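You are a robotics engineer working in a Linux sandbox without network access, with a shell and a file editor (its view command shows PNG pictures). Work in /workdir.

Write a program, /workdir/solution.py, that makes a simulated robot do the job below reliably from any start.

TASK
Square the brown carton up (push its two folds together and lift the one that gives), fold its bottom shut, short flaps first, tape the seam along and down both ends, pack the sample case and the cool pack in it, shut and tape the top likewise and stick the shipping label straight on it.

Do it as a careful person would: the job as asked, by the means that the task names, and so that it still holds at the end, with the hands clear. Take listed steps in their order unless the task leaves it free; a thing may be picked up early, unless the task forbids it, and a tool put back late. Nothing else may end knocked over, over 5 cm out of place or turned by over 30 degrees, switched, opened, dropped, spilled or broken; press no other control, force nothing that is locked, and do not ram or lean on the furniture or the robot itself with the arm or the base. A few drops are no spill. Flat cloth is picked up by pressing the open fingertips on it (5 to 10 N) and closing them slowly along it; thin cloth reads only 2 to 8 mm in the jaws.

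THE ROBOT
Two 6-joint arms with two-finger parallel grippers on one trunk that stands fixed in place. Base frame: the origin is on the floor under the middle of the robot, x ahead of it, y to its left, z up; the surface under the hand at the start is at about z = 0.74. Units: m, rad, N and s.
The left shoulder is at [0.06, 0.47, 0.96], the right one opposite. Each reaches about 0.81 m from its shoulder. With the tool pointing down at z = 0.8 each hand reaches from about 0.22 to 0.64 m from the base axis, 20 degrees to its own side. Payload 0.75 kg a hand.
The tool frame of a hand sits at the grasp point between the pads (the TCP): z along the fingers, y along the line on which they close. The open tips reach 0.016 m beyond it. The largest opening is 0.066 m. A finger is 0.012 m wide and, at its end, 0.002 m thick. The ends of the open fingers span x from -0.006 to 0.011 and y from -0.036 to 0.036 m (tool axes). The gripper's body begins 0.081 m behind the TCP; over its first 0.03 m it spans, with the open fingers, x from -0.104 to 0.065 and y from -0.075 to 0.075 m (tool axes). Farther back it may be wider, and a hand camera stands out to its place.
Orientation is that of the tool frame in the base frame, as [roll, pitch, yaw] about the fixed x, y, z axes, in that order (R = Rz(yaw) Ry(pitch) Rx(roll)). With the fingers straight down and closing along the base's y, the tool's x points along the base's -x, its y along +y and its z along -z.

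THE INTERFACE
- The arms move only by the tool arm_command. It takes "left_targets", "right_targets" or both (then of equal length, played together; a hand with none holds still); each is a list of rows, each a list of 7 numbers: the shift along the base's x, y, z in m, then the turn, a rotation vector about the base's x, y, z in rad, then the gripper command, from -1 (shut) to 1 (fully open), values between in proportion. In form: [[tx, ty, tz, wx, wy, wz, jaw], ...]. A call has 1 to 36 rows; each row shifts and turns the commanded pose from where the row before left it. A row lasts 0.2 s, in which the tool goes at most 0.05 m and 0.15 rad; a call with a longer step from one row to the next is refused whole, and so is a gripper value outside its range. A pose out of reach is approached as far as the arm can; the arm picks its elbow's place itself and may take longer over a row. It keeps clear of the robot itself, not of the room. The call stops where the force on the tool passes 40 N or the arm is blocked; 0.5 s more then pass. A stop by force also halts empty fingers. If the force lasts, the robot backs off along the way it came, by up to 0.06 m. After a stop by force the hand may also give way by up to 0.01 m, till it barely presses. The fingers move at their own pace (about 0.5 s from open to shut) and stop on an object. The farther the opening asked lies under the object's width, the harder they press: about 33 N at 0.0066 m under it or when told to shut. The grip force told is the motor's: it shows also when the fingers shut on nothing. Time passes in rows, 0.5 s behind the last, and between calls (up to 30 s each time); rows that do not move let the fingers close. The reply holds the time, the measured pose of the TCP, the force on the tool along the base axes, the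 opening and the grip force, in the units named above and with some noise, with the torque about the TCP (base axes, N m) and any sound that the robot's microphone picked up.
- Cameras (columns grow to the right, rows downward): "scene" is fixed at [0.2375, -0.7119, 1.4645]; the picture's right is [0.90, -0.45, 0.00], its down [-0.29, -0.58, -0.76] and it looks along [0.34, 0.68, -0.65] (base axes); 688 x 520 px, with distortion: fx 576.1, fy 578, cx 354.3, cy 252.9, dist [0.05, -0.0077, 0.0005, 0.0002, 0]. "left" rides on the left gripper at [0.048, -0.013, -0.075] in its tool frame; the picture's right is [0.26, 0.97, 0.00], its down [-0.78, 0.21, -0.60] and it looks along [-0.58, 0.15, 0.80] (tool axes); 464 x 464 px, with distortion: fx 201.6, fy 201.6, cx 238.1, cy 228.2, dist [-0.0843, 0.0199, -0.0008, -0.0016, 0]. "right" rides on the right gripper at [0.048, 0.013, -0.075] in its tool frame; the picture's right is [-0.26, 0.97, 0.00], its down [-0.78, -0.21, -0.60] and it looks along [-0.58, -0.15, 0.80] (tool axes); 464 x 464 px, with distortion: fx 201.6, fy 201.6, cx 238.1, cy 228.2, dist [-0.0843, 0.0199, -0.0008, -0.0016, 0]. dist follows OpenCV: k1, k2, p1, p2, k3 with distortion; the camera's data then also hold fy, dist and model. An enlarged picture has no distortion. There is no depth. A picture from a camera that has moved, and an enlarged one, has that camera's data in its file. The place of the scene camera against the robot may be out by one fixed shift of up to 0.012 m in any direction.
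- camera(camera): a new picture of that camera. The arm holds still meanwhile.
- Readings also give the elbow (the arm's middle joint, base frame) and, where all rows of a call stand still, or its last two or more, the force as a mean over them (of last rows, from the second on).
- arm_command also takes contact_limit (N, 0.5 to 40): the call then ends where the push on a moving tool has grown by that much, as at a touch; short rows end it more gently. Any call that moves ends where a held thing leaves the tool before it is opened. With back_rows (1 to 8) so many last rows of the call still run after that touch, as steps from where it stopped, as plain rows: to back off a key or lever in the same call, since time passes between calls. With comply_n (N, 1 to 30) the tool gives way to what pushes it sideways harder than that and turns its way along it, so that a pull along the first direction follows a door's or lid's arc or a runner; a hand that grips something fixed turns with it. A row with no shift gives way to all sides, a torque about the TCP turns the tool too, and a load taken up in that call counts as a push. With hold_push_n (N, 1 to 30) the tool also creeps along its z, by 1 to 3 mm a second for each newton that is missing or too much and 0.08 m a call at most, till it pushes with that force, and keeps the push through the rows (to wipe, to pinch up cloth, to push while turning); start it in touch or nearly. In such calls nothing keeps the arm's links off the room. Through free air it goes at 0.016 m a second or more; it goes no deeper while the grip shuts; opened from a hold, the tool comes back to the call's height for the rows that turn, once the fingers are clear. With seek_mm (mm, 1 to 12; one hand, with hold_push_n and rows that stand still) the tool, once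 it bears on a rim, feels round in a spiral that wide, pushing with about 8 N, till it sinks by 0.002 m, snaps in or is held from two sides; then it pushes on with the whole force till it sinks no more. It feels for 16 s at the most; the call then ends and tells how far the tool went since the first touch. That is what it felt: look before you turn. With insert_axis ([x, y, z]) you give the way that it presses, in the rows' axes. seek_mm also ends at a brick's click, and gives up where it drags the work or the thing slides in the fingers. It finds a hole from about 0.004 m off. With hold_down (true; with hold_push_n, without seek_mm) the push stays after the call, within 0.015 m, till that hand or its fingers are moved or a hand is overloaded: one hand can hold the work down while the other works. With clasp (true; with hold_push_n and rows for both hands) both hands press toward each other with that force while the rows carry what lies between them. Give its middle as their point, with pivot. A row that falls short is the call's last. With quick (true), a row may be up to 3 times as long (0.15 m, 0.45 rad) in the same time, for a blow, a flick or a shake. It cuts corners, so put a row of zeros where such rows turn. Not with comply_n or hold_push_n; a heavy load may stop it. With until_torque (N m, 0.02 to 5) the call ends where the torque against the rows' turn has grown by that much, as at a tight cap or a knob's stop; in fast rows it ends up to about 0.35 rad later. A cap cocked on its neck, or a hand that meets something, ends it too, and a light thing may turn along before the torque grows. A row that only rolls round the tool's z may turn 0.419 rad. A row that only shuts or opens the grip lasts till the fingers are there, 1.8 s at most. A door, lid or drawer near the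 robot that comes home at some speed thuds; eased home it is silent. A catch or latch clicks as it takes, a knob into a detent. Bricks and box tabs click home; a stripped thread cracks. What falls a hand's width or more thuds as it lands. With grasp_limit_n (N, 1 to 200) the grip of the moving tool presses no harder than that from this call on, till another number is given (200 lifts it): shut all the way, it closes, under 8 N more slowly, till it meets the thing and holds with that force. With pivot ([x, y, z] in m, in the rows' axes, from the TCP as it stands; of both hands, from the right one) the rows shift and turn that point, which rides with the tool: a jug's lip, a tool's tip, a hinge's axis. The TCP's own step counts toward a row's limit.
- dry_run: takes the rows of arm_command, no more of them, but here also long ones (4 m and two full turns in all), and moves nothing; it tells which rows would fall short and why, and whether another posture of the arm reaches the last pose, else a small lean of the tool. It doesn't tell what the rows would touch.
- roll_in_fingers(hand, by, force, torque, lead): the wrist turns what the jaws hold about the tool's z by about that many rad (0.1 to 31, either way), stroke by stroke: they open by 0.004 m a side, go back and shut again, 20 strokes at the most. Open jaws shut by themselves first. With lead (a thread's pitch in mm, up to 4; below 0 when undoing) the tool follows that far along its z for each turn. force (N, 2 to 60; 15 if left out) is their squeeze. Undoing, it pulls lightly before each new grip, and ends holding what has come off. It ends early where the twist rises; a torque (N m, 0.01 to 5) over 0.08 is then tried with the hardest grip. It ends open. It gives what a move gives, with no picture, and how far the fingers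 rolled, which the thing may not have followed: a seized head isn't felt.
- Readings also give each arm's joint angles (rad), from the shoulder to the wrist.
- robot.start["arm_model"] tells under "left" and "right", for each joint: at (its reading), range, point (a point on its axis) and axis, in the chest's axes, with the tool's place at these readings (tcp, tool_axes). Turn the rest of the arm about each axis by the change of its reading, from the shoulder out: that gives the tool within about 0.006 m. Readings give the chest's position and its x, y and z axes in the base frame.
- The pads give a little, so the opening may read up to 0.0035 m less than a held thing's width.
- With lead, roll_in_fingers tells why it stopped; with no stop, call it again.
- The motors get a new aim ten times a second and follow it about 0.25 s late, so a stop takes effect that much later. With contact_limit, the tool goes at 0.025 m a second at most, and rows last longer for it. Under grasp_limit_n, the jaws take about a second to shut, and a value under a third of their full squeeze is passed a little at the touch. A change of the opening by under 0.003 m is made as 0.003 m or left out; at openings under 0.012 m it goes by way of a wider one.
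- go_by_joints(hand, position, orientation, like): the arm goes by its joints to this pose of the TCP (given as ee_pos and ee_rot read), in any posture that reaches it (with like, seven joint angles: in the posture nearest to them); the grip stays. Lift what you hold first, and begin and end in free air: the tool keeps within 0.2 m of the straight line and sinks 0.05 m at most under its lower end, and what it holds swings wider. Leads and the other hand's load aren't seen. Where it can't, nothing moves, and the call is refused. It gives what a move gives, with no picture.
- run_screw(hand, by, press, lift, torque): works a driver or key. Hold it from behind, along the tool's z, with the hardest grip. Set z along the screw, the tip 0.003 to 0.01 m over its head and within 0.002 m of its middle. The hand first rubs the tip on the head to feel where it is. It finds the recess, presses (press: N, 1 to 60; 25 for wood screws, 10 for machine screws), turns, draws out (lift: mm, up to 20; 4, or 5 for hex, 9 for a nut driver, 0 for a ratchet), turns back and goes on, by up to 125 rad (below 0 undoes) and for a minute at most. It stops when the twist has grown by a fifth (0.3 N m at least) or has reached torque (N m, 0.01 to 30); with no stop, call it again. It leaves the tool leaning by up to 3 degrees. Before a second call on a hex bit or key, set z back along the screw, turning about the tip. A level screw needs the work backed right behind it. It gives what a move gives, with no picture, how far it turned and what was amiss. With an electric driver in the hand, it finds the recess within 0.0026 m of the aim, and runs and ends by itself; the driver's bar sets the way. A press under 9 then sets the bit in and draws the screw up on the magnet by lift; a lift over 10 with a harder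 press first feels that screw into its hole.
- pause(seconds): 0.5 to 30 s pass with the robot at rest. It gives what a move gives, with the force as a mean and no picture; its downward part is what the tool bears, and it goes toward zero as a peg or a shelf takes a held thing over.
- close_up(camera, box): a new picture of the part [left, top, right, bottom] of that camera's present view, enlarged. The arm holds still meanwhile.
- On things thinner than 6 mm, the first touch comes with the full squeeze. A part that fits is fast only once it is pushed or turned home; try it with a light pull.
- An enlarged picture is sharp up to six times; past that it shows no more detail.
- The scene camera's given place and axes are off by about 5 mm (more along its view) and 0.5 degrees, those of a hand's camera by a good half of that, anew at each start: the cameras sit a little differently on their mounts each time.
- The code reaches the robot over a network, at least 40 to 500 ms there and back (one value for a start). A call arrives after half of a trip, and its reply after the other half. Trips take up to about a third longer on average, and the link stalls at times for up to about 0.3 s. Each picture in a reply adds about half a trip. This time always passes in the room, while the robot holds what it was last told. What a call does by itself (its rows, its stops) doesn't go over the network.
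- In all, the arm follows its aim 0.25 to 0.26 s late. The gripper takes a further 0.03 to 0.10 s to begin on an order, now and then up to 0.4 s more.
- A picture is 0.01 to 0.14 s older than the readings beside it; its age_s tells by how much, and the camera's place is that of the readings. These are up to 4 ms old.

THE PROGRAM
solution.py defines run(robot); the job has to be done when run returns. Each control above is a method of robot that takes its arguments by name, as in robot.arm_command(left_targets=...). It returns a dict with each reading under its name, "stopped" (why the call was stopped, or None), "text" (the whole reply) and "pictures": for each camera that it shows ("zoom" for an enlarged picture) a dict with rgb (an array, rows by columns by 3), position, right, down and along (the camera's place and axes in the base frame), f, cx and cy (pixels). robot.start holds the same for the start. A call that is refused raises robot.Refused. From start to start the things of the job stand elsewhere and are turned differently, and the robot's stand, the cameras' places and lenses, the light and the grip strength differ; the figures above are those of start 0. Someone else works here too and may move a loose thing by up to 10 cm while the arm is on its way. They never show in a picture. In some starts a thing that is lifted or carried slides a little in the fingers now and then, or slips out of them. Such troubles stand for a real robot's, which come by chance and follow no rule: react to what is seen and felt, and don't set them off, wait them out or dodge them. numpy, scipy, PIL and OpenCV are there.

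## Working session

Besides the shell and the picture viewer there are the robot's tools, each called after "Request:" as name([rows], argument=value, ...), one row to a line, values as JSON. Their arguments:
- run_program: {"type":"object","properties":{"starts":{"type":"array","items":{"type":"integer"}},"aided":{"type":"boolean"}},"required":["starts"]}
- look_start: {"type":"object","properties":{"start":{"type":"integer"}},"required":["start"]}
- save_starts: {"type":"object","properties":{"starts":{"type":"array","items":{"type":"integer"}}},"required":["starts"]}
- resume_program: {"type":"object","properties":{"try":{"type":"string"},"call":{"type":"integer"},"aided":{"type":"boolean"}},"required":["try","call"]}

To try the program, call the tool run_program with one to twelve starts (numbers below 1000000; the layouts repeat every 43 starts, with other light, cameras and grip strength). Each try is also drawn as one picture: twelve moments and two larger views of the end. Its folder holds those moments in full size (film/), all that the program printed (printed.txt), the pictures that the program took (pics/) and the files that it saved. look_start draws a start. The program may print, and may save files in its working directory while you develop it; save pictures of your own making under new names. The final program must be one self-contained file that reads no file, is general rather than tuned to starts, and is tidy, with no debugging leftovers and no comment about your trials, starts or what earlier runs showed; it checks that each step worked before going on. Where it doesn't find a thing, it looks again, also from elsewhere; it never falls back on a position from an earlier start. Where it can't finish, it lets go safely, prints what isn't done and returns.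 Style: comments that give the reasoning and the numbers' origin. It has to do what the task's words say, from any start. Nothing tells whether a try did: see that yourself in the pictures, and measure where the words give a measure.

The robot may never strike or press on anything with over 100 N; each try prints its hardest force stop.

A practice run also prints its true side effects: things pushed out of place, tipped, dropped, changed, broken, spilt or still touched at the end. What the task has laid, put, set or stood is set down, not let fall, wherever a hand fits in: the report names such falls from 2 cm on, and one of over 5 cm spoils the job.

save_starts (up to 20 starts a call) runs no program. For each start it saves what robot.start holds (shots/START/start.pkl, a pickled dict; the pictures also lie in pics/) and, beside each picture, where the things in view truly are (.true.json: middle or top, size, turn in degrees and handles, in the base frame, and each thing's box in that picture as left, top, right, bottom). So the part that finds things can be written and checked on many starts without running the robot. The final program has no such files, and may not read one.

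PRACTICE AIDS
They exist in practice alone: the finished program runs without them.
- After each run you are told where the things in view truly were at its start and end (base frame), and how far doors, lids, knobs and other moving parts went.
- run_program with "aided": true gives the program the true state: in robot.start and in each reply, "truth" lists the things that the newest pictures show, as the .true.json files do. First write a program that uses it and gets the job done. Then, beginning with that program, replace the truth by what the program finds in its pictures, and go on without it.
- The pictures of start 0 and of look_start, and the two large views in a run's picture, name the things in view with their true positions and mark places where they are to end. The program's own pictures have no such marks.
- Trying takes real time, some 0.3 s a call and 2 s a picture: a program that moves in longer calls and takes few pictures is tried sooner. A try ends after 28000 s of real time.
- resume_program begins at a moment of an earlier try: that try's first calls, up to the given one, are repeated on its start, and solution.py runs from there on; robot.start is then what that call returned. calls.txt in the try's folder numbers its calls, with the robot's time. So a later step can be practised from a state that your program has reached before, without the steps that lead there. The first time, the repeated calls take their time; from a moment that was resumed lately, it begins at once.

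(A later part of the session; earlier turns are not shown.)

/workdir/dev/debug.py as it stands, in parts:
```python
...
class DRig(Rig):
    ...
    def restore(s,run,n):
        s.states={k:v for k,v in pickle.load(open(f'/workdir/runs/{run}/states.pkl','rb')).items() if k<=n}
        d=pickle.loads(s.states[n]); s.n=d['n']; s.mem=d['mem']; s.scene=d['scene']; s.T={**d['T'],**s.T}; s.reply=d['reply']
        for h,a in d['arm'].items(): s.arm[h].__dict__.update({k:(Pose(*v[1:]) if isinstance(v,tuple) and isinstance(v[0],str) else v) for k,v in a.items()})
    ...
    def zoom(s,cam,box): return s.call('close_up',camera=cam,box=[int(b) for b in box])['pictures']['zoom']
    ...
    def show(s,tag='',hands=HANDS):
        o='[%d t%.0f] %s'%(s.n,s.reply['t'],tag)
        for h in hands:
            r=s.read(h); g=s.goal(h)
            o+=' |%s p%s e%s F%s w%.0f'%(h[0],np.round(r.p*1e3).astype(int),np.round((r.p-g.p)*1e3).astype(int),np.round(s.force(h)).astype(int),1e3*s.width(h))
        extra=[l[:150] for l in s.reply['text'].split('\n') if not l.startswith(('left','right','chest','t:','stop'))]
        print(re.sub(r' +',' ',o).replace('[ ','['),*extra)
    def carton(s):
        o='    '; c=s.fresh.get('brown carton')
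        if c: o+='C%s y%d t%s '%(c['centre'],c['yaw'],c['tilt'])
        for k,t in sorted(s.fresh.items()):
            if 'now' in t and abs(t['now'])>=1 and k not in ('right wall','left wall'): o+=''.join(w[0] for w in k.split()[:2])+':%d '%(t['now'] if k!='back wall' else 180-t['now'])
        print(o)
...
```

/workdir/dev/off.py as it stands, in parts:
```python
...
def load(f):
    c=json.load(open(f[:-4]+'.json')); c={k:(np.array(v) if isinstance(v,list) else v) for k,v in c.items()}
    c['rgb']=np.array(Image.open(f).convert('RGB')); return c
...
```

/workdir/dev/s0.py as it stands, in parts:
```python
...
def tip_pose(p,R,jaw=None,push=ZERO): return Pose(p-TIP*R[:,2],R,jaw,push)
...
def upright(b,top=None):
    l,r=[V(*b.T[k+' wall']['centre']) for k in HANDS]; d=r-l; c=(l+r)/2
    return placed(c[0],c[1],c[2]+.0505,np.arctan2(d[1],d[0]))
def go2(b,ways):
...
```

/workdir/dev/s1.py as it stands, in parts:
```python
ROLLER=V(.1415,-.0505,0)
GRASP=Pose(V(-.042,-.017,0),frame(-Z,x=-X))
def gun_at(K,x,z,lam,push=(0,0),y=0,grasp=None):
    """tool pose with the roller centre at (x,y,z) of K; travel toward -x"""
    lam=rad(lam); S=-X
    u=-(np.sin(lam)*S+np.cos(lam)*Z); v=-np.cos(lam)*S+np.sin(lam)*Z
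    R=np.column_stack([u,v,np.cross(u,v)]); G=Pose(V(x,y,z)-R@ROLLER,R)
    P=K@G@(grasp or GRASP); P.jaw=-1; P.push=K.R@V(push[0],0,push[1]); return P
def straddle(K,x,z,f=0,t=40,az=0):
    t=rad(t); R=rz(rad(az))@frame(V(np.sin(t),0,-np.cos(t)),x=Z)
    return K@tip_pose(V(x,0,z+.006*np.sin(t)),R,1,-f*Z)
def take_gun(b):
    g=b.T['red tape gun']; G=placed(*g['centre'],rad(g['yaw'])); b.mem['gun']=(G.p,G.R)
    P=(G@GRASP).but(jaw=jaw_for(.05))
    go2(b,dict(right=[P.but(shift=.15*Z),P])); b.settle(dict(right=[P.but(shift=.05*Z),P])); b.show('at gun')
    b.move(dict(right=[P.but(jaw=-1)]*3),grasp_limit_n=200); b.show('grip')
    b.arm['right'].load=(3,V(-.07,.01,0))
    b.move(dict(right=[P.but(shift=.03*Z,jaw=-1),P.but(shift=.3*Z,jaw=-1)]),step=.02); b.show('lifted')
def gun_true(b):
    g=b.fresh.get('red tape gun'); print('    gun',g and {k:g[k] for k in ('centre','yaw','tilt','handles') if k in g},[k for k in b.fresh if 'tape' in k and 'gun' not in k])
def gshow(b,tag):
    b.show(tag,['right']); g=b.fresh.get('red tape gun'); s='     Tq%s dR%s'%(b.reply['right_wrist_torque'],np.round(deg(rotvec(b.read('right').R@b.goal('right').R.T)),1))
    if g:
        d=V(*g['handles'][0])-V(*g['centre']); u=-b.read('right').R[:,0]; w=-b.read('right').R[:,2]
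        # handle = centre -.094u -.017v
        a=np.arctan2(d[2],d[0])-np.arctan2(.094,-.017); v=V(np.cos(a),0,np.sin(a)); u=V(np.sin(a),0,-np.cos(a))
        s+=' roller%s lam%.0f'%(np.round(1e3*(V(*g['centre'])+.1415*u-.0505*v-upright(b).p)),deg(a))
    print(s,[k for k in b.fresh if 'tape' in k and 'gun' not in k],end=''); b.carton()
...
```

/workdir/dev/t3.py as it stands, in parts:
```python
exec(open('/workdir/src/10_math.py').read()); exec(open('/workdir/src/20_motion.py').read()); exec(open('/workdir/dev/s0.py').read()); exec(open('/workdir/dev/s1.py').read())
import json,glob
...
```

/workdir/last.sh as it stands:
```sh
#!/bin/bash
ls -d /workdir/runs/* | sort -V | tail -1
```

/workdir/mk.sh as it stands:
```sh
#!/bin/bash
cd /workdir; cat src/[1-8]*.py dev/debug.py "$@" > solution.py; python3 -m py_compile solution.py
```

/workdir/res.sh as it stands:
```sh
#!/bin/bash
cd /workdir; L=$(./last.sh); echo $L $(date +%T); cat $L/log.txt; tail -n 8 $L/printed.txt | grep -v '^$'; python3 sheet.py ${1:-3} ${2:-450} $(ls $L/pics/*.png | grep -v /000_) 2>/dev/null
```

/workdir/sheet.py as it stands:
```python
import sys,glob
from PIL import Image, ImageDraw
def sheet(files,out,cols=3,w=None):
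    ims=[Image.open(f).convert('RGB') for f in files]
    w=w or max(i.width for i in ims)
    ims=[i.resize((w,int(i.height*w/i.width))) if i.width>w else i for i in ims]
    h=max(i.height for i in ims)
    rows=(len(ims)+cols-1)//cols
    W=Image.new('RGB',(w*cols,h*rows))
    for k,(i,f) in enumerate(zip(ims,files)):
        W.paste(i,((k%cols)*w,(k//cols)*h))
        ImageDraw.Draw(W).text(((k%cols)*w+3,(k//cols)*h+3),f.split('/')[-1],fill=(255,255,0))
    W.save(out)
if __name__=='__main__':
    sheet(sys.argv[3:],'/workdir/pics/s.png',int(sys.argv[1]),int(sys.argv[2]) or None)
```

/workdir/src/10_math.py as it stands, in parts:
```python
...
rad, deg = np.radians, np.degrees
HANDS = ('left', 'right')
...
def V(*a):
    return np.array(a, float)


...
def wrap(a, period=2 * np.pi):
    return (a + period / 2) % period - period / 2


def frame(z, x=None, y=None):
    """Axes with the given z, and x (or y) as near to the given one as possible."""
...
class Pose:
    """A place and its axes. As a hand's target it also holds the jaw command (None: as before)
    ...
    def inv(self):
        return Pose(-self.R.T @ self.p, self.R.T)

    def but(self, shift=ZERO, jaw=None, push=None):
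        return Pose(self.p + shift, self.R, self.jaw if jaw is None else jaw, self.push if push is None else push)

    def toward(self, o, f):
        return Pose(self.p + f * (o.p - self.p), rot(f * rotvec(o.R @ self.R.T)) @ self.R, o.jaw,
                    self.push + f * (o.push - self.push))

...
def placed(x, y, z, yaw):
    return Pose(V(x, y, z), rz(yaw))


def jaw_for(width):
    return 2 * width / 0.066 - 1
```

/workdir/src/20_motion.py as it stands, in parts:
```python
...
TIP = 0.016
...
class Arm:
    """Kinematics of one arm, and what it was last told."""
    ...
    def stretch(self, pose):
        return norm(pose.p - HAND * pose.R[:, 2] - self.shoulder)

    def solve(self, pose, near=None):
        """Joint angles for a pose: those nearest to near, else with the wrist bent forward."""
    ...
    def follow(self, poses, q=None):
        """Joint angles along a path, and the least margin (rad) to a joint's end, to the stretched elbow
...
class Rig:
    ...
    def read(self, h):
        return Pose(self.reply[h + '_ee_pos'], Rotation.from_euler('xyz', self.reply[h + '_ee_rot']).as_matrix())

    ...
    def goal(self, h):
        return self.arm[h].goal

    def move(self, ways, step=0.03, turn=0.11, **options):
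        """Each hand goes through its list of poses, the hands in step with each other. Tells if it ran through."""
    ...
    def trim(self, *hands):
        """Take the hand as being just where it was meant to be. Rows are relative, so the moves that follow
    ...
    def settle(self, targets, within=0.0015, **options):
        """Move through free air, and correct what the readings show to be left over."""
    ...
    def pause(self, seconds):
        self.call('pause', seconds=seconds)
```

Request:
run_program(starts=[24], aided=true)

```text
start 24: the program ran to its end; ended at 68 s after 47 calls; force stops 0; side effects: tape gun is still touched; picture: runs/044_start24/film.png
truly, at the start (base frame, m): brown carton middle [0.367, -0.028, 0.742], turned -90.0 degrees; sample case middle [0.414, 0.22, 0.771], turned -90.0 degrees; brown carton inside top [0.322, -0.028, 0.816], turned -90.0 degrees; cool pack middle [0.31, 0.22, 0.761], turned -90.0 degrees; shipping label middle [0.536, 0.19, 0.815], turned -90.0 degrees; brown carton left wall middle [0.367, 0.005, 0.748], turned to 2.0 degrees (shut 90.0, open 0.0); brown carton left bottom flap middle [0.283, 0.005, 0.748], turned to 0.0 degrees (shut 90.0, open 0.0); brown carton front bottom flap middle [0.279, -0.028, 0.742], turned to 0.0 degrees (shut 90.0, open 0.0); brown carton back wall middle [0.367, -0.173, 0.751], turned to 178.0 degrees (shut 90.0, open 0.0); brown carton left top flap middle [0.451, 0.005, 0.748], turned to 0.0 degrees (shut 90.0, open 0.0); brown carton back bottom flap middle [0.279, -0.173, 0.751], turned to 0.0 degrees (shut 90.0, open 0.0); brown carton front top flap middle [0.455, -0.028, 0.742], turned to 0.0 degrees (shut 90.0, open 0.0);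 brown carton back top flap middle [0.455, -0.173, 0.751], turned to 0.0 degrees (shut 90.0, open 0.0); cold goods tray middle [0.362, 0.22, 0.748], turned -90.0 degrees; label feeder middle [0.562, 0.19, 0.777], turned -90.0 degrees; red tape gun middle [0.407, -0.4, 0.769], turned 0.0 degrees
truly, at the end (base frame, m): brown carton middle [0.367, -0.028, 0.742], turned -90.0 degrees; sample case middle [0.414, 0.22, 0.771], turned -90.0 degrees; brown carton inside top [0.322, -0.028, 0.816], turned -90.0 degrees; cool pack middle [0.31, 0.22, 0.761], turned -90.0 degrees; shipping label middle [0.536, 0.19, 0.815], turned -90.0 degrees; red tape gun middle [0.447, -0.352, 0.886], turned 5.0 degrees; brown carton right wall middle [0.367, -0.206, 0.744], turned to 2.0 degrees (shut 90.0, open 0.0); brown carton back wall middle [0.367, -0.173, 0.751], turned to 178.0 degrees (shut 90.0, open 0.0); brown carton back top flap middle [0.455, -0.173, 0.751], turned to 0.0 degrees (shut 90.0, open 0.0); brown carton back bottom flap middle [0.279, -0.173, 0.751], turned to 0.0 degrees (shut 90.0, open 0.0); cold goods tray middle [0.362, 0.22, 0.748], turned -90.0 degrees; brown carton left bottom flap middle [0.283, 0.005, 0.748], turned to 0.0 degrees (shut 90.0, open 0.0); brown carton front top flap middle [0.455, -0.028, 0.742], turned to 0.0 degrees (shut 90.0, open 0.0); brown carton left wall middle [0.367, 0.005, 0.748], turned to 2.0 degrees (shut 90.0, open 0.0); brown carton front bottom flap middle [0.279, -0.028, 0.742], turned to 0.0 degrees (shut 90.0, open 0.0); brown carton left top flap middle [0.451, 0.005, 0.748], turned to 0.0 degrees (shut 90.0, open 0.0)
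truly, parts that move: brown carton left wall turns from 90 (shut) to 0 (open) degrees: 2 at the start, 2 to 2 on the way, 2 at the end; brown carton left bottom flap turns from 90 (shut) to 0 (open) degrees: 0 at the start, 0 to 0 on the way, 0 at the end; brown carton front bottom flap turns from 90 (shut) to 0 (open) degrees: 0 at the start, 0 to 0 on the way, 0 at the end; brown carton back wall turns from 90 (shut) to 0 (open) degrees: 178 at the start, 178 to 178 on the way, 178 at the end; brown carton left top flap turns from 90 (shut) to 0 (open) degrees: 0 at the start, 0 to 0 on the way, 0 at the end; brown carton back bottom flap turns from 90 (shut) to 0 (open) degrees: 0 at the start, 0 to 0 on the way, 0 at the end; brown carton front top flap turns from 90 (shut) to 0 (open) degrees: 0 at the start, 0 to 0 on the way, 0 at the end; brown carton back top flap turns from 90 (shut) to 0 (open) degrees: 0 at the start, 0 to 0 on the way, 0 at the end
```

```bash
cd /workdir && ./res.sh 4 450
```

```text
/workdir/runs/044_start24 08:25:49
right margin 0.37 [ 0.17 -0.03  2.13  0.    1.04  0.17] [0.17 0.35 2.26 0.   0.52 0.17]
[3 t6] at gun |r p[366 -418 761] e[1 0 0] F[-3 0 -1] w50
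[4 t7] grip |r p[366 -418 761] e[1 -1 0] F[-2 0 0] w22
33.1
right margin 0.49 [-0.23  0.45  2.08  1.38  1.7  -0.44] [-0.23  0.71  2.03  1.36  1.66 -0.66]
0 free Tq [-0.04, 0.31, -0.02] F [ 3.5 -1.1 -9.3] w21.8 32.6 slip 0.7 False
0 0.012 Tq [0.19, 0.3, -0.03] F [-4.3  1.  -2.1] w21.8 33.2 slip 0.5 False
0 0 Tq [0.08, -0.1, -0.01] F [-3.1  0.8  2.1] w21.8 33.2 slip 0.5 False
0 -0.006 Tq [0.04, -0.35, 0.05] F [-3.6 -0.2  3.5] w21.9 33.1 slip -0.2 False
0 -0.012 Tq [0.16, -0.56, 0.11] F [-3.4  0.3  5.5] w21.9 33.4 slip -0.7 False
0 -0.018 Tq [0.17, -0.74, 0.02] F [-3.6  1.   6.1] w21.9 33.0 slip -1.7 False
0 -0.024 Tq [0.17, -0.86, 0.04] F [-3.   0.7  6.8] w22.1 33.1 slip -2.6 False
0 -0.03 Tq [-0.03, -1.0, 0.02] F [-3.8  1.8  7.5] w22.4 32.5 slip -3.8 False
0 -0.04 Tq [-0.12, -1.12, -0.06] F [-4.3 -0.1  7.6] w23.0 33.2 slip -6.2 False
0 -0.05 Tq [-0.02, -1.16, -0.09] F [-2.7  0.7  7.8] w23.8 33.0 slip -9.9 False
0 free Tq [-0.14, 0.27, 0.0] F [  4.   -0.8 -10. ] w21.8 33.2 slip 0.0 False
right margin 0.37 [ 0.17 -0.1   2.03  0.    1.22  0.17] [0.17 0.35 2.26 0.   0.52 0.17]
{'name': 'red tape gun', 'centre': [0.41, -0.4, 0.769], 'size': [0.307, 0.125, 0.058], 'yaw': 0.0, 'tilt': 0, 'foot_top_z': [0.74, 0.798], 'handles': [[0.316, -0.418, 0.769]]}
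right margin 0.16 [ 0.25 -0.28  2.49 -0.29  0.44  0.48] [ 0.25  0.31  2.61  0.42 -0.31 -0.19]
[30 t45] at gun |r p[369 -417 762] e[1 0 -1] F[2 1 1] w50
[31 t46] grip |r p[369 -418 762] e[1 -1 -1] F[1 1 0] w22
33.3
right margin 0.69 [-0.21  0.1   2.41  1.62  1.22 -0.45] [-0.21  0.42  2.41  1.73  1.26 -0.8 ]
30 free Tq [-0.02, 0.27, -0.07] F [-3.5  0.4 -1.7] w21.8 33.3 slip -0.2 False
30 0.012 Tq [-0.11, 0.33, 0.02] F [-2.7  0.9 -0.5] w21.8 32.9 slip -0.5 False
30 0 Tq [-0.13, 0.05, 0.02] F [-2.8  0.3  1. ] w21.8 33.5 slip -0.2 False
30 -0.006 Tq [-0.2, -0.3, 0.05] F [-3.7  1.1  3.2] w21.8 33.1 slip -0.3 False
30 -0.012 Tq [-0.21, -0.54, 0.04] F [-3.4 -0.1  4.4] w21.8 32.6 slip -0.4 False
30 -0.018 Tq [-0.09, -0.8, -0.04] F [-3.4  0.6  5.8] w22.1 32.7 slip -1.5 False
30 -0.024 Tq [0.02, -0.88, -0.02] F [-2.7  0.8  7. ] w22.4 33.0 slip -3.6 False
30 -0.03 Tq [0.05, -0.97, 0.0] F [-3.5  0.6  7.3] w23.0 33.7 slip -5.8 False
30 -0.04 Tq [0.07, -1.05, -0.02] F [-2.6  0.5  8. ] w23.8 33.3 slip -8.4 False
30 -0.05 Tq [0.11, -1.22, 0.18] F [-3.5  0.2  8.4] w24.8 33.1 slip -11.3 False
30 free Tq [0.14, 0.17, -0.01] F [ 2.6 -0.2 -9.7] w21.8 32.8 slip -0.5 False
```

View /workdir/pics/s.png

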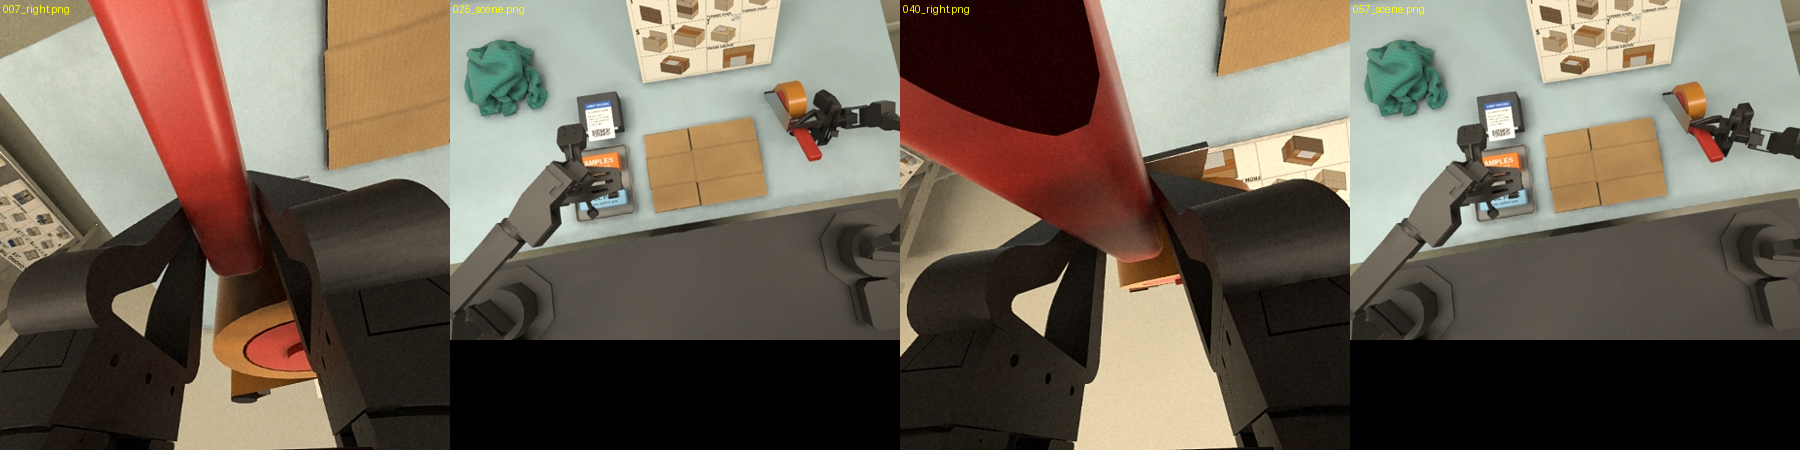

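```bash
cd /workdir
sed -i 's/^GRASP=.*/GRASP=Pose(V(-.042,-.017,-.008),frame(-Z,x=-X))/' dev/s1.py
python3 - <<'EOF'
s=open('/workdir/dev/s1.py').read()
s=s.replace("b.arm['right'].load=(3,V(-.07,.01,0))","b.arm['right'].load=(3,GRASP.inv()@V(.03,0,0)); b.arm['right'].point=GRASP.inv()@ROLLER")
s+='''
def yaw_to(b,K,K2):
    g=Pose(V(0,-.0745,.04),frame(-Z,y=Y),jaw_for(.03))
    way=[K@g.but(shift=.07*Z),K@g]+[(K.toward(K2,f)@g).but(shift=.02*Z) for f in (0,.25,.5,.75,1)]
    go2(b,dict(right=way)); b.settle(dict(right=way[:2]))
    b.move(dict(right=[way[1].but(jaw=-1)]*3),grasp_limit_n=15)
    b.move(dict(right=way[2].but(jaw=-1)),step=.01)
    b.move(dict(right=[w.but(jaw=-1) for w in way[3:]]),step=.015,turn=.1)
    b.move(dict(right=(K2@g).but(jaw=-1)),step=.01)
    b.move(dict(right=[K2@g,K2@g,K2@g.but(shift=.09*Z)])); b.show('off'); b.carton()
def long_flaps(b,K):
    N=dict(left=Y,right=-Y)
    def F(h,phi,t,f=0,gap=0,r=.05):
        n=N[h]; phi,t=rad(phi),rad(t); along=-n*np.sin(phi)+Z*np.cos(phi); out=n*np.cos(phi)+Z*np.sin(phi)
        R=frame(-n*np.sin(t)-Z*np.cos(t),x=Z)
        p=n*.0745+r*along+out*(.002+gap+.006*abs(R[:,0]@out))
        return K@tip_pose(p,R,-1,-out*f)
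    seq=[(10,50,1),(20,48,2),(30,46,3),(50,43,3),(70,40,4),(90,38,8)]
    go2(b,{h:[F(h,0,50,0,.04).but(shift=.08*Z),F(h,0,50,0,.015)]+[F(h,*s) for s in seq] for h in HANDS})
    b.settle({h:F(h,0,50,0,.015) for h in HANDS})
    b.move({h:[F(h,*s) for s in seq] for h in HANDS},step=.008); b.show('folded'); b.carton()
    b.pause(10); b.carton()
    b.move({h:[F(h,70,40),F(h,50,43),F(h,30,46,0,.04)] for h in HANDS},step=.01); b.show('off'); b.carton()
def side_hold(K,x,z,f=0,t=45):
    t=rad(t); return K@tip_pose(V(x,.052,z+.006*np.sin(t)),frame(V(0,-np.sin(t),-np.cos(t)),x=Z),-1,-f*Z)
'''
open('/workdir/dev/s1.py','w').write(s)
EOF
cat > dev/e20.py <<'EOF'
def main(b):
    b.restore('035_start24',54)
    for a in b.arm.values(): a.point=TIP*Z
    b.trim(*HANDS)
    K=upright(b); K2=placed(.40,-.11,K.p[2],0)
    b.move({h:b.goal(h).but(shift=V(0,.1*b.arm[h].side,.1)) for h in HANDS})
    b.move(dict(left=b.goal('left').but(shift=V(-.05,.12,0))))
    yaw_to(b,K,K2); K=upright(b); print(K.p,deg(K.yaw))
    b.move(dict(right=b.goal('right').but(shift=V(0,-.1,.02))))
    long_flaps(b,K); K=upright(b)
    b.move({h:b.goal(h).but(shift=V(0,.06*b.arm[h].side,.08)) for h in HANDS})
    take_gun(b); gun_true(b)
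    S=lambda z,f=0: straddle(K,-.078,z,f,az=-25)
    go2(b,dict(left=[S(.1),S(0)]))
    b.settle(dict(left=S(.045))); b.carton()
    b.move(dict(left=[S(z,f) for z,f in ((.025,3),(.012,6),(.003,8),(.002,14))]),step=.005); b.show('press'); b.carton()
    path=[gun_at(K,*a) for a in ((.145,.06,-10),(.14,-.045,-10),(.121,-.045,-10),(.121,.014,-10),(.05,.014,0),(-.05,.014,0),(-.121,.014,45),(-.121,-.055,47),(-.121,-.055,25))]
    go2(b,dict(right=path)); gshow(b,'gun ready')
    b.settle(dict(right=[gun_at(K,.145,-.06,-10),gun_at(K,.133,-.05,-10)]),step=.015); gshow(b,'near')
    b.move(dict(right=gun_at(K,.121,-.048,-10)),step=.005); gshow(b,'at')
    for f in (3,5,7):
        b.move(dict(right=[gun_at(K,.121,-.046,-10,(-f,0))]*2),step=.005); gshow(b,'press %.1f'%f)
    b.zoom('right',[190,330,320,460])
    b.move(dict(right=gun_at(K,.121,-.01,-10,(-5,0))),step=.005); gshow(b,'up')
    b.zoom('right',[190,330,320,460])
EOF
./mk.sh dev/s0.py dev/s1.py dev/e20.py
```

```text
(no output)
```

Request:
resume_program(try="035_start24", call=54, aided=true)

```text
start 24: the program ran to its end; ended at 280 s after 37 calls; force stops 3, the hardest at 40 N; side effects: shipper back bottom is still touched; shipper front bottom is still touched; tape gun is still touched; picture: runs/045_start24/film.png
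truly, at the start (base frame, m): brown carton middle [0.367, -0.028, 0.742], turned -90.0 degrees; sample case middle [0.414, 0.22, 0.771], turned -90.0 degrees; brown carton inside top [0.322, -0.028, 0.816], turned -90.0 degrees; cool pack middle [0.31, 0.22, 0.761], turned -90.0 degrees; shipping label middle [0.536, 0.19, 0.815], turned -90.0 degrees; brown carton left wall middle [0.367, 0.005, 0.748], turned to 2.0 degrees (shut 90.0, open 0.0); brown carton left bottom flap middle [0.283, 0.005, 0.748], turned to 0.0 degrees (shut 90.0, open 0.0); brown carton front bottom flap middle [0.279, -0.028, 0.742], turned to 0.0 degrees (shut 90.0, open 0.0); brown carton back wall middle [0.367, -0.173, 0.751], turned to 178.0 degrees (shut 90.0, open 0.0); brown carton left top flap middle [0.451, 0.005, 0.748], turned to 0.0 degrees (shut 90.0, open 0.0); brown carton back bottom flap middle [0.279, -0.173, 0.751], turned to 0.0 degrees (shut 90.0, open 0.0); brown carton front top flap middle [0.455, -0.028, 0.742], turned to 0.0 degrees (shut 90.0, open 0.0); brown carton back top flap middle [0.455, -0.173, 0.751], turned to 0.0 degrees (shut 90.0, open 0.0); cold goods tray middle [0.362, 0.22, 0.748], turned -90.0 degrees; label feeder middle [0.562, 0.19, 0.777], turned -90.0 degrees; red tape gun middle [0.407, -0.4, 0.769], turned 0.0 degrees
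truly, at the end (base frame, m): brown carton middle [0.401, -0.185, 0.864], turned -1.0 degrees; sample case middle [0.414, 0.22, 0.771], turned -90.0 degrees; brown carton inside top [0.402, -0.111, 0.909], turned -1.0 degrees; cool pack middle [0.31, 0.22, 0.761], turned -90.0 degrees; shipping label middle [0.536, 0.19, 0.815], turned -90.0 degrees; brown carton left bottom flap middle [0.332, -0.109, 0.911], turned to 89.1 degrees (shut 90.0, open 0.0); red tape gun middle [0.577, -0.067, 1.005], turned 115.0 degrees; brown carton left wall middle [0.295, -0.108, 0.864], turned to 90.3 degrees (shut 90.0, open 0.0); brown carton back bottom flap middle [0.402, -0.073, 0.921], turned to 79.7 degrees (shut 90.0, open 0.0); brown carton front bottom flap middle [0.401, -0.149, 0.924], turned to 76.0 degrees (shut 90.0, open 0.0); brown carton back wall middle [0.403, -0.036, 0.864], turned to 89.7 degrees (shut 90.0, open 0.0); brown carton right bottom flap middle [0.472, -0.113, 0.911], turned to 88.9 degrees (shut 90.0, open 0.0); brown carton left top flap middle [0.295, -0.108, 0.78], turned to -0.0 degrees (shut 90.0, open 0.0); brown carton back top flap middle [0.403, -0.037, 0.776], turned to 1.1 degrees (shut 90.0, open 0.0); brown carton right wall middle [0.509, -0.113, 0.864], turned to 90.3 degrees (shut 90.0, open 0.0); brown carton right top flap middle [0.509, -0.113, 0.78], turned to 0.1 degrees (shut 90.0, open 0.0)
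truly, parts that move: brown carton left wall turns from 90 (shut) to 0 (open) degrees: 2 at the start, 2 to 91.8 on the way, 90.3 at the end; brown carton left bottom flap turns from 90 (shut) to 0 (open) degrees: 0 at the start, 0 to 90.1 on the way, 89.1 at the end; brown carton front bottom flap turns from 90 (shut) to 0 (open) degrees: 0 at the start, -2.1 to 90.3 on the way, 76 at the end; brown carton back wall turns from 90 (shut) to 0 (open) degrees: 178 at the start, 88.2 to 178 on the way, 89.7 at the end; brown carton left top flap turns from 90 (shut) to 0 (open) degrees: 0 at the start, 0 to 0 on the way, -0 at the end; brown carton back bottom flap turns from 90 (shut) to 0 (open) degrees: 0 at the start, 0 to 90.3 on the way, 79.7 at the end; brown carton front top flap turns from 90 (shut) to 0 (open) degrees: 0 at the start, -0.8 to 2.5 on the way, 2.5 at the end; brown carton back top flap turns from 90 (shut) to 0 (open) degrees: 0 at the start, 0 to 5 on the way, 1.1 at the end
```

```bash
cd /workdir && ./res.sh 4 450
```

```text
/workdir/runs/045_start24 08:28:50
right margin 0.38 [1.04 0.58 0.83 0.   1.73 2.64] [0.7  0.31 1.44 0.   1.39 0.7 ]
[64 t207] off |l p[337 287 1054] e[-3 -4 -1] F[2 0 -1] w0 |r p[400 -186 1041] e[0 -2 -4] F[1 1 -3] w30
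    C[0.401, -0.186, 0.864] y0 t90 bt:1 bw:90 fb:1 lb:83 rb:84 
[ 0.4005 -0.1115  0.9145] -0.26899229369648125
left margin 0.47 [0.71 0.34 1.37 0.8  0.95 1.96] [0.89 0.75 0.98 0.51 0.93 2.25]
right margin 0.70 [ 0.21 -0.01  1.84  0.91  1.24  1.5 ] [0.53 0.25 1.82 0.78 0.85 1.64]
[69 t222] folded |l p[406 -73 935] e[5 4 2] F[-2 3 5] w0 |r p[403 -148 933] e[2 -2 0] F[0 -1 6] w0
    C[0.405, -0.184, 0.864] y-1 t90 bb:81 bt:1 bw:89 fb:89 lb:89 rb:89 
    C[0.405, -0.183, 0.864] y-1 t90 bb:83 bt:2 bw:90 fb:90 lb:90 rb:90 
[71 t235] off |l p[400 -14 989] e[-1 -1 -1] F[5 -6 -1] w0 |r p[399 -211 990] e[-1 -1 0] F[5 2 0] w0
    C[0.402, -0.185, 0.864] y-1 t90 bb:48 bw:90 fb:52 lb:87 rb:87 
right margin 0.37 [ 0.17 -0.03  2.13  0.    1.04  0.17] [0.17 0.35 2.26 0.   0.52 0.17]
[76 t243] at gun |l p[399 48 1071] e[-2 1 0] F[3 -3 -1] w0 |r p[366 -417 762] e[1 0 1] F[-1 0 -3] w50
[77 t245] grip |l p[399 48 1072] e[-2 1 1] F[4 -3 -1] w0 |r p[366 -417 762] e[1 0 1] F[0 -1 1] w22
[78 t248] lifted |l p[399 48 1072] e[-2 1 1] F[3 -3 -1] w0 |r p[369 -416 1063] e[4 1 2] F[1 0 -7] w22
    gun {'centre': [0.412, -0.4, 1.058], 'yaw': 0.0, 'tilt': 17, 'handles': [[0.323, -0.417, 1.086]]} []
left margin 0.31 [ 1.31  0.7   0.76 -0.54  1.23 -2.22] [ 1.31  0.73  1.05 -0.63  0.97 -2.02]
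    C[0.402, -0.185, 0.864] y-1 t90 bb:48 bw:90 fb:52 lb:87 rb:87 
[82 t262] press |l p[316 -105 931] e[0 0 -2] F[-1 2 17] w65 |r p[369 -417 1067] e[4 0 6] F[1 2 -5] w22
    C[0.401, -0.179, 0.864] y-1 t90 bb:90 bt:5 bw:89 fb:89 lb:90 rb:90 
right margin -0.11 [0.29 0.98 0.34 1.49 1.27 2.  ] [ 0.78 -0.06  2.47  2.22  1.07  0.13]
  STOP 83 right hand out of reach, approached as far as the arm can: row 18 (row 18: the arm is stretched; short by 0.011 m and 0.14 rad)
[83 t266] gun ready |r p[611 -116 1140] e[0 0 0] F[-6 -2 -4] w22
     Tq[-0.24, 0.09, 0.13] dR[0. 0. 0.] roller[181.   2.  32.] lam3 []    C[0.401, -0.179, 0.864] y-1 t90 bb:90 bt:4 bw:89 fb:89 lb:90 rb:90 
  STOP 84 stopped in row 4 (right hand): the force on the tool passed its limit at 40 N (the readings are from after the stop); the commanded pose is now the measured one
[84 t268] near |r p[621 -112 1060] e[0 0 0] F[-10 -3 -6] w22
     Tq[-0.03, 0.06, -0.09] dR[0. 0. 0.] roller[167.   8. -44.] lam-4 []    C[0.401, -0.181, 0.864] y-1 t90 bb:85 bt:3 bw:89 fb:83 lb:89 rb:89 
  STOP 85 stopped in row 6 (right hand): the force on the tool passed its limit at 40 N (the readings are from after the stop); the commanded pose is now the measured one
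[85 t269] at |r p[610 -109 989] e[0 0 0] F[-7 -2 -5] w22
     Tq[0.0, 0.01, 0.02] dR[0. 0. 0.] roller[ 137.   14. -107.] lam-10 []    C[0.401, -0.182, 0.864] y-1 t90 bb:84 bt:2 bw:89 fb:81 ft:1 lb:89 rb:89 
  STOP 86 stopped in row 11 (right hand): the force on the tool passed its limit at 40 N (the readings are from after the stop); the commanded pose is now the measured one
[86 t272] press 3.0 |r p[598 -107 963] e[0 0 0] F[-3 -1 -3] w22
     Tq[0.07, -0.11, -0.05] dR[0. 0. 0.] roller[ 115.   21. -128.] lam-14 []    C[0.401, -0.184, 0.864] y-1 t90 bb:81 bt:1 bw:89 fb:78 ft:2 lb:89 rb:89 
[87 t276] press 5.0 |r p[578 -92 1016] e[-11 14 -28] F[9 3 -7] w22
     Tq[-0.22, -0.05, 0.05] dR[-1.3  6.7  1.8] roller[ 90.  40. -72.] lam-15 []    C[0.401, -0.185, 0.864] y-1 t90 bb:80 bt:1 bw:90 fb:76 ft:2 lb:89 rb:89 
[88 t277] press 7.0 |r p[572 -85 1017] e[-16 20 -27] F[5 2 -7] w22
     Tq[-0.13, 0.01, -0.17] dR[-1.2  8.2  2.7] roller[ 79.  48. -67.] lam-17 []    C[0.401, -0.185, 0.864] y-1 t90 bb:80 bt:1 bw:90 fb:76 ft:2 lb:89 rb:89 
[90 t280] up |r p[576 -89 1055] e[-12 16 -25] F[4 1 -6] w22
     Tq[-0.03, 0.03, 0.12] dR[-1.1  6.4  2.1] roller[ 89.  44. -33.] lam-15 []    C[0.401, -0.185, 0.864] y-1 t90 bb:79 bt:1 bw:90 fb:76 ft:2 lb:89 rb:88 
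```

View /workdir/pics/s.png

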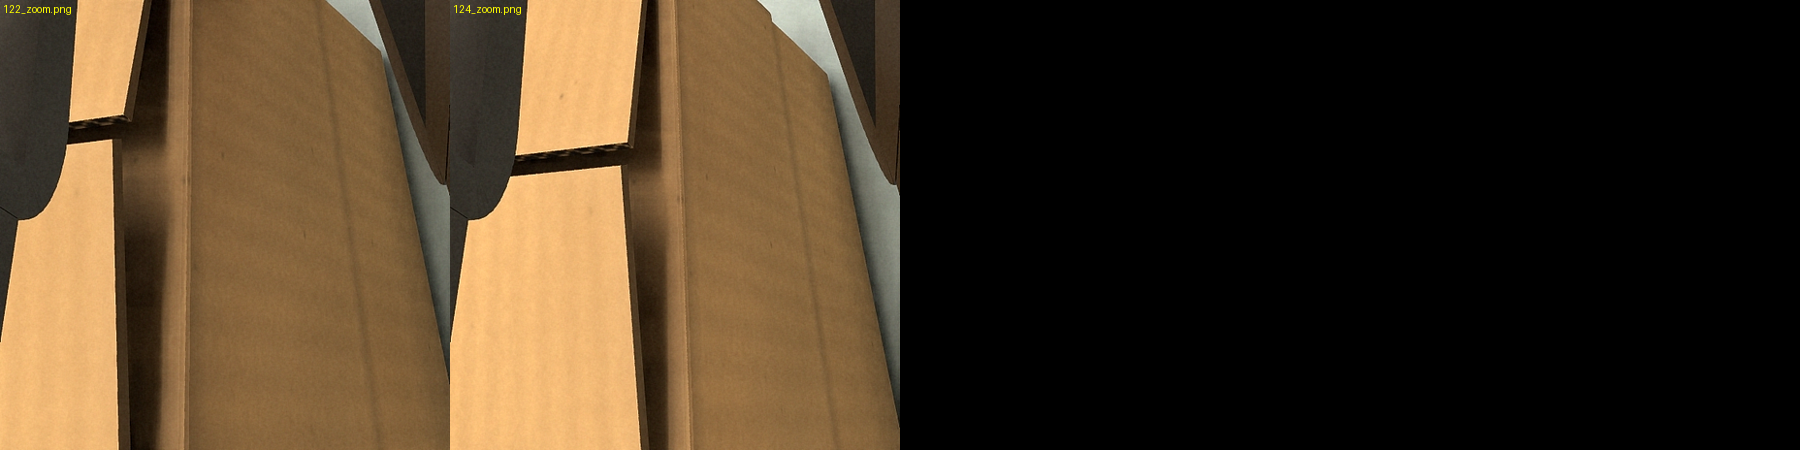

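```bash
cd /workdir
python3 - <<'EOF'
import pickle
for run,rng in (('044_start24',range(3,8)),('044_start24',range(30,35)),('045_start24',range(21,30)),('037_start24',range(4,10))):
    H=pickle.load(open(f'/workdir/runs/{run}/hist.pkl','rb'))
    for i in rng:
        r=H[i][2]; g=[t for t in r.get('truth',[]) if 'gun' in t['name']]
        print(run,i,H[i][0],r.get('right_ee_pos'),r.get('right_grip_width'),g and (g[0]['centre'],g[0]['tilt']))
EOF
cat > dev/t5.py <<'EOF'
exec(open('/workdir/src/10_math.py').read()); exec(open('/workdir/src/20_motion.py').read()); exec(open('/workdir/dev/s0.py').read()); exec(open('/workdir/dev/s1.py').read())
R_,L=Arm('right'),Arm('left')
def best(arm,path):
    o=[]
    for flip in (0,1):
        q0=arm.solve(path[0])
        if flip: q0=wrap(q0*V(1,1,1,1,-1,1)+V(0,0,0,np.pi,0,np.pi))
        o.append(arm.follow(path,q0)[1])
    return max(o)
print('margin, max stretch, min stretch, left stretch')
for yaw in (5,0,-5,-10):
  for cx in (.36,.38,.40):
    s=''
    for cy in (-.11,-.14,-.17):
        m=[];st=[];ml=[]
        for h in (.917,.848):
            K=placed(cx,cy,h,rad(yaw))
            path=[gun_at(K,*a) for a in ((.14,.02,0),(.14,-.045,-5),(.121,-.045,-5),(.121,.012,-5),(.05,.012,0),(-.03,.012,0),(-.08,.012,25),(-.121,.012,47),(-.121,-.06,47),(-.121,-.06,25))]
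            m.append(best(R_,path)); st+=[R_.stretch(p) for p in path]
            ml.append(L.stretch(straddle(K,-.08,.05,t=50,az=-30)))
        s+=' | %5.2f %.3f %.3f %.3f'%(min(m),max(st),min(st),max(ml))
    print(yaw,cx,s)
EOF
python3 dev/t5.py
```

```text
044_start24 3 arm_command [0.3661, -0.4176, 0.7608] 0.0218 ([0.407, -0.4, 0.769], 0)
044_start24 4 arm_command [0.367, -0.4168, 1.0103] 0.0218 ([0.408, -0.401, 1.019], 1)
044_start24 5 camera None None ([0.408, -0.401, 1.019], 1)
044_start24 6 arm_command [0.4119, -0.3533, 0.9618] 0.0218 ([0.453, -0.359, 0.954], 90)
044_start24 7 arm_command [0.4089, -0.3521, 0.883] 0.0218 ([0.451, -0.358, 0.877], 91)
044_start24 30 arm_command [0.3689, -0.418, 0.7622] 0.0221 ([0.41, -0.398, 0.769], 0)
044_start24 31 arm_command [0.3671, -0.4185, 1.0144] 0.0218 ([0.404, -0.401, 1.017], 4)
044_start24 32 camera None None ([0.404, -0.401, 1.017], 4)
044_start24 33 arm_command [0.4071, -0.3556, 0.958] 0.0218 ([0.445, -0.354, 0.955], 92)
044_start24 34 arm_command [0.4081, -0.3542, 0.8883] 0.0218 ([0.447, -0.353, 0.887], 92)
045_start24 21 arm_command [0.3659, -0.4169, 0.762] 0.0496 ([0.407, -0.4, 0.769], 0)
045_start24 22 arm_command [0.3664, -0.417, 0.7625] 0.0218 ([0.407, -0.399, 0.769], 0)
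045_start24 23 arm_command [0.3689, -0.4162, 1.0634] 0.0219 ([0.412, -0.4, 1.058], 17)
045_start24 24 arm_command [0.3695, -0.4165, 1.0662] 0.0218 ([0.412, -0.401, 1.047], 35)
045_start24 25 arm_command [0.3695, -0.4165, 1.0667] 0.0218 ([0.412, -0.401, 1.047], 35)
045_start24 26 arm_command [0.3693, -0.4165, 1.0669] 0.0218 ([0.412, -0.401, 1.048], 34)
045_start24 27 arm_command [0.3694, -0.4166, 1.0673] 0.0218 ([0.412, -0.401, 1.048], 34)
045_start24 28 arm_command [0.6108, -0.1164, 1.1402] 0.0218 ([0.627, -0.103, 1.09], 114)
045_start24 29 arm_command [0.6206, -0.112, 1.0596] 0.0218 ([0.631, -0.098, 1.008], 114)
037_start24 4 arm_command [0.3657, -0.4163, 0.7692] 0.0496 ([0.407, -0.4, 0.769], 0)
037_start24 5 arm_command [0.3664, -0.4169, 0.7705] 0.0218 ([0.407, -0.4, 0.769], 0)
037_start24 6 arm_command [0.369, -0.4159, 1.0697] 0.0218 ([0.409, -0.4, 1.067], 3)
037_start24 7 camera None None ([0.409, -0.4, 1.067], 3)
037_start24 8 arm_command [0.5936, -0.0903, 1.1544] 0.0218 ([0.613, -0.095, 1.112], 77)
037_start24 9 arm_command [0.594, -0.0902, 1.1547] 0.0218 ([0.614, -0.095, 1.113], 78)
margin, max stretch, min stretch, left stretch
5 0.36  |  0.34 0.547 0.173 0.543 |  0.26 0.538 0.148 0.572 |  0.18 0.530 0.125 0.601
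5 0.38  |  0.28 0.565 0.184 0.546 |  0.30 0.556 0.160 0.575 |  0.23 0.548 0.139 0.603
5 0.4  |  0.19 0.583 0.196 0.550 |  0.24 0.574 0.174 0.578 |  0.27 0.567 0.155 0.607
0 0.36  |  0.29 0.527 0.183 0.525 |  0.28 0.519 0.155 0.554 |  0.19 0.512 0.130 0.582
0 0.38  |  0.36 0.546 0.191 0.529 |  0.31 0.537 0.165 0.557 |  0.23 0.530 0.141 0.585
0 0.4  |  0.29 0.564 0.201 0.533 |  0.32 0.555 0.177 0.561 |  0.28 0.549 0.154 0.589
-5 0.36  |  0.09 0.507 0.197 0.508 |  0.14 0.499 0.169 0.537 |  0.20 0.493 0.141 0.565
-5 0.38  |  0.19 0.525 0.204 0.512 |  0.25 0.517 0.176 0.540 |  0.26 0.511 0.149 0.569
-5 0.4  |  0.28 0.544 0.211 0.517 |  0.35 0.536 0.185 0.544 |  0.30 0.530 0.160 0.573
-10 0.36  | -0.09 0.487 0.216 0.493 | -0.06 0.479 0.187 0.521 | -0.02 0.473 0.158 0.549
-10 0.38  |  0.00 0.505 0.220 0.497 |  0.04 0.497 0.192 0.525 |  0.10 0.492 0.164 0.553
-10 0.4  |  0.09 0.523 0.226 0.502 |  0.14 0.516 0.199 0.530 |  0.21 0.510 0.172 0.558
```

```bash
cd /workdir && python3 - <<'EOF'
import pickle
H=pickle.load(open(f'/workdir/runs/045_start24/hist.pkl','rb'))
print([H[i][2].get('right_gripper_force') for i in range(21,28)], H[23][2]['text'][-300:])
EOF
sed -i 's/K2=placed(.40,-.11,K.p\[2\],0)/K2=placed(.385,-.125,K.p[2],rad(-5))/; s/az=-25/az=-28,t=48/; s/,-10)/,-5)/g; s/,-10,(/,-5,(/g; s/(.145,.06,-5)/(.145,.03,0)/' dev/e20.py; grep -n "gun_at" dev/e20.py | cut -c1-220; ./mk.sh dev/s0.py dev/s1.py dev/e20.py
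```

```text
[0.2, 32.6, 33.1, 33.2, 33.3, 33.3, 33.3] r_force: 33.1
right_joint angles: [0.176, -0.159, 0.0, 1.737, -0.007, 1.553, 0.178]
right_elbow: [0.071, -0.4681, 1.2661]
right joints allow a turn about the tool's z of: [2.793, -3.142]
chest position: [0.0, -0.0, 0.9601]
chest axes: [[1.0, 0.0, -0.0001], [0.0, 1.0, 0.0001], [0.0001, -0.0001, 1.0]]
17:    path=[gun_at(K,*a) for a in ((.145,.03,0),(.14,-.045,-5),(.121,-.045,-5),(.121,.014,-5),(.05,.014,0),(-.05,.014,0),(-.121,.014,45),(-.121,-.055,47),(-.121,-.055,25))]
19:    b.settle(dict(right=[gun_at(K,.145,-.06,-5),gun_at(K,.133,-.05,-5)]),step=.015); gshow(b,'near')
20:    b.move(dict(right=gun_at(K,.121,-.048,-5)),step=.005); gshow(b,'at')
22:        b.move(dict(right=[gun_at(K,.121,-.046,-5,(-f,0))]*2),step=.005); gshow(b,'press %.1f'%f)
24:    b.move(dict(right=gun_at(K,.121,-.01,-5,(-5,0))),step=.005); gshow(b,'up')
```

Request:
resume_program(try="035_start24", call=54, aided=true)

```text
start 24: the program ran to its end; ended at 278 s after 40 calls; force stops 0; side effects: shipper back bottom is still touched; shipper front bottom is still touched; tape gun is still touched; picture: runs/046_start24/film.png
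truly, at the start (base frame, m): brown carton middle [0.367, -0.028, 0.742], turned -90.0 degrees; sample case middle [0.414, 0.22, 0.771], turned -90.0 degrees; brown carton inside top [0.322, -0.028, 0.816], turned -90.0 degrees; cool pack middle [0.31, 0.22, 0.761], turned -90.0 degrees; shipping label middle [0.536, 0.19, 0.815], turned -90.0 degrees; brown carton left wall middle [0.367, 0.005, 0.748], turned to 2.0 degrees (shut 90.0, open 0.0); brown carton left bottom flap middle [0.283, 0.005, 0.748], turned to 0.0 degrees (shut 90.0, open 0.0); brown carton front bottom flap middle [0.279, -0.028, 0.742], turned to 0.0 degrees (shut 90.0, open 0.0); brown carton back wall middle [0.367, -0.173, 0.751], turned to 178.0 degrees (shut 90.0, open 0.0); brown carton left top flap middle [0.451, 0.005, 0.748], turned to 0.0 degrees (shut 90.0, open 0.0); brown carton back bottom flap middle [0.279, -0.173, 0.751], turned to 0.0 degrees (shut 90.0, open 0.0); brown carton front top flap middle [0.455, -0.028, 0.742], turned to 0.0 degrees (shut 90.0, open 0.0); brown carton back top flap middle [0.455, -0.173, 0.751], turned to 0.0 degrees (shut 90.0, open 0.0); cold goods tray middle [0.362, 0.22, 0.748], turned -90.0 degrees; label feeder middle [0.562, 0.19, 0.777], turned -90.0 degrees; red tape gun middle [0.407, -0.4, 0.769], turned 0.0 degrees
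truly, at the end (base frame, m): brown carton middle [0.38, -0.192, 0.864], turned -9.0 degrees; sample case middle [0.414, 0.22, 0.771], turned -90.0 degrees; brown carton inside top [0.391, -0.118, 0.908], turned -9.0 degrees; cool pack middle [0.31, 0.22, 0.761], turned -90.0 degrees; shipping label middle [0.536, 0.19, 0.815], turned -90.0 degrees; brown carton left bottom flap middle [0.322, -0.108, 0.911], turned to 90.0 degrees (shut 90.0, open 0.0); brown carton left wall middle [0.285, -0.102, 0.864], turned to 89.8 degrees (shut 90.0, open 0.0); red tape gun middle [0.568, -0.14, 1.034], turned 110.0 degrees; brown carton back bottom flap middle [0.397, -0.081, 0.914], turned to 90.3 degrees (shut 90.0, open 0.0); brown carton front bottom flap middle [0.385, -0.155, 0.914], turned to 90.3 degrees (shut 90.0, open 0.0); brown carton back wall middle [0.402, -0.045, 0.864], turned to 90.2 degrees (shut 90.0, open 0.0); brown carton left top flap middle [0.286, -0.102, 0.78], turned to -0.0 degrees (shut 90.0, open 0.0); brown carton right bottom flap middle [0.46, -0.129, 0.911], turned to 90.0 degrees (shut 90.0, open 0.0); brown carton right wall middle [0.497, -0.134, 0.864], turned to 89.8 degrees (shut 90.0, open 0.0); brown carton right top flap middle [0.497, -0.135, 0.78], turned to -0.0 degrees (shut 90.0, open 0.0); carton leaflet middle [0.757, -0.16, 0.873], turned -90.0 degrees
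truly, parts that move: brown carton left wall turns from 90 (shut) to 0 (open) degrees: 2 at the start, 2 to 91.8 on the way, 89.8 at the end; brown carton left bottom flap turns from 90 (shut) to 0 (open) degrees: 0 at the start, 0 to 90 on the way, 90 at the end; brown carton front bottom flap turns from 90 (shut) to 0 (open) degrees: 0 at the start, -2 to 90.3 on the way, 90.3 at the end; brown carton back wall turns from 90 (shut) to 0 (open) degrees: 178 at the start, 88.2 to 178 on the way, 90.2 at the end; brown carton left top flap turns from 90 (shut) to 0 (open) degrees: 0 at the start, 0 to 0 on the way, -0 at the end; brown carton back bottom flap turns from 90 (shut) to 0 (open) degrees: 0 at the start, 0 to 90.3 on the way, 90.3 at the end; brown carton front top flap turns from 90 (shut) to 0 (open) degrees: 0 at the start, -0.7 to 1.8 on the way, -0.7 at the end; brown carton back top flap turns from 90 (shut) to 0 (open) degrees: 0 at the start, 0 to 5 on the way, 4.8 at the end
```

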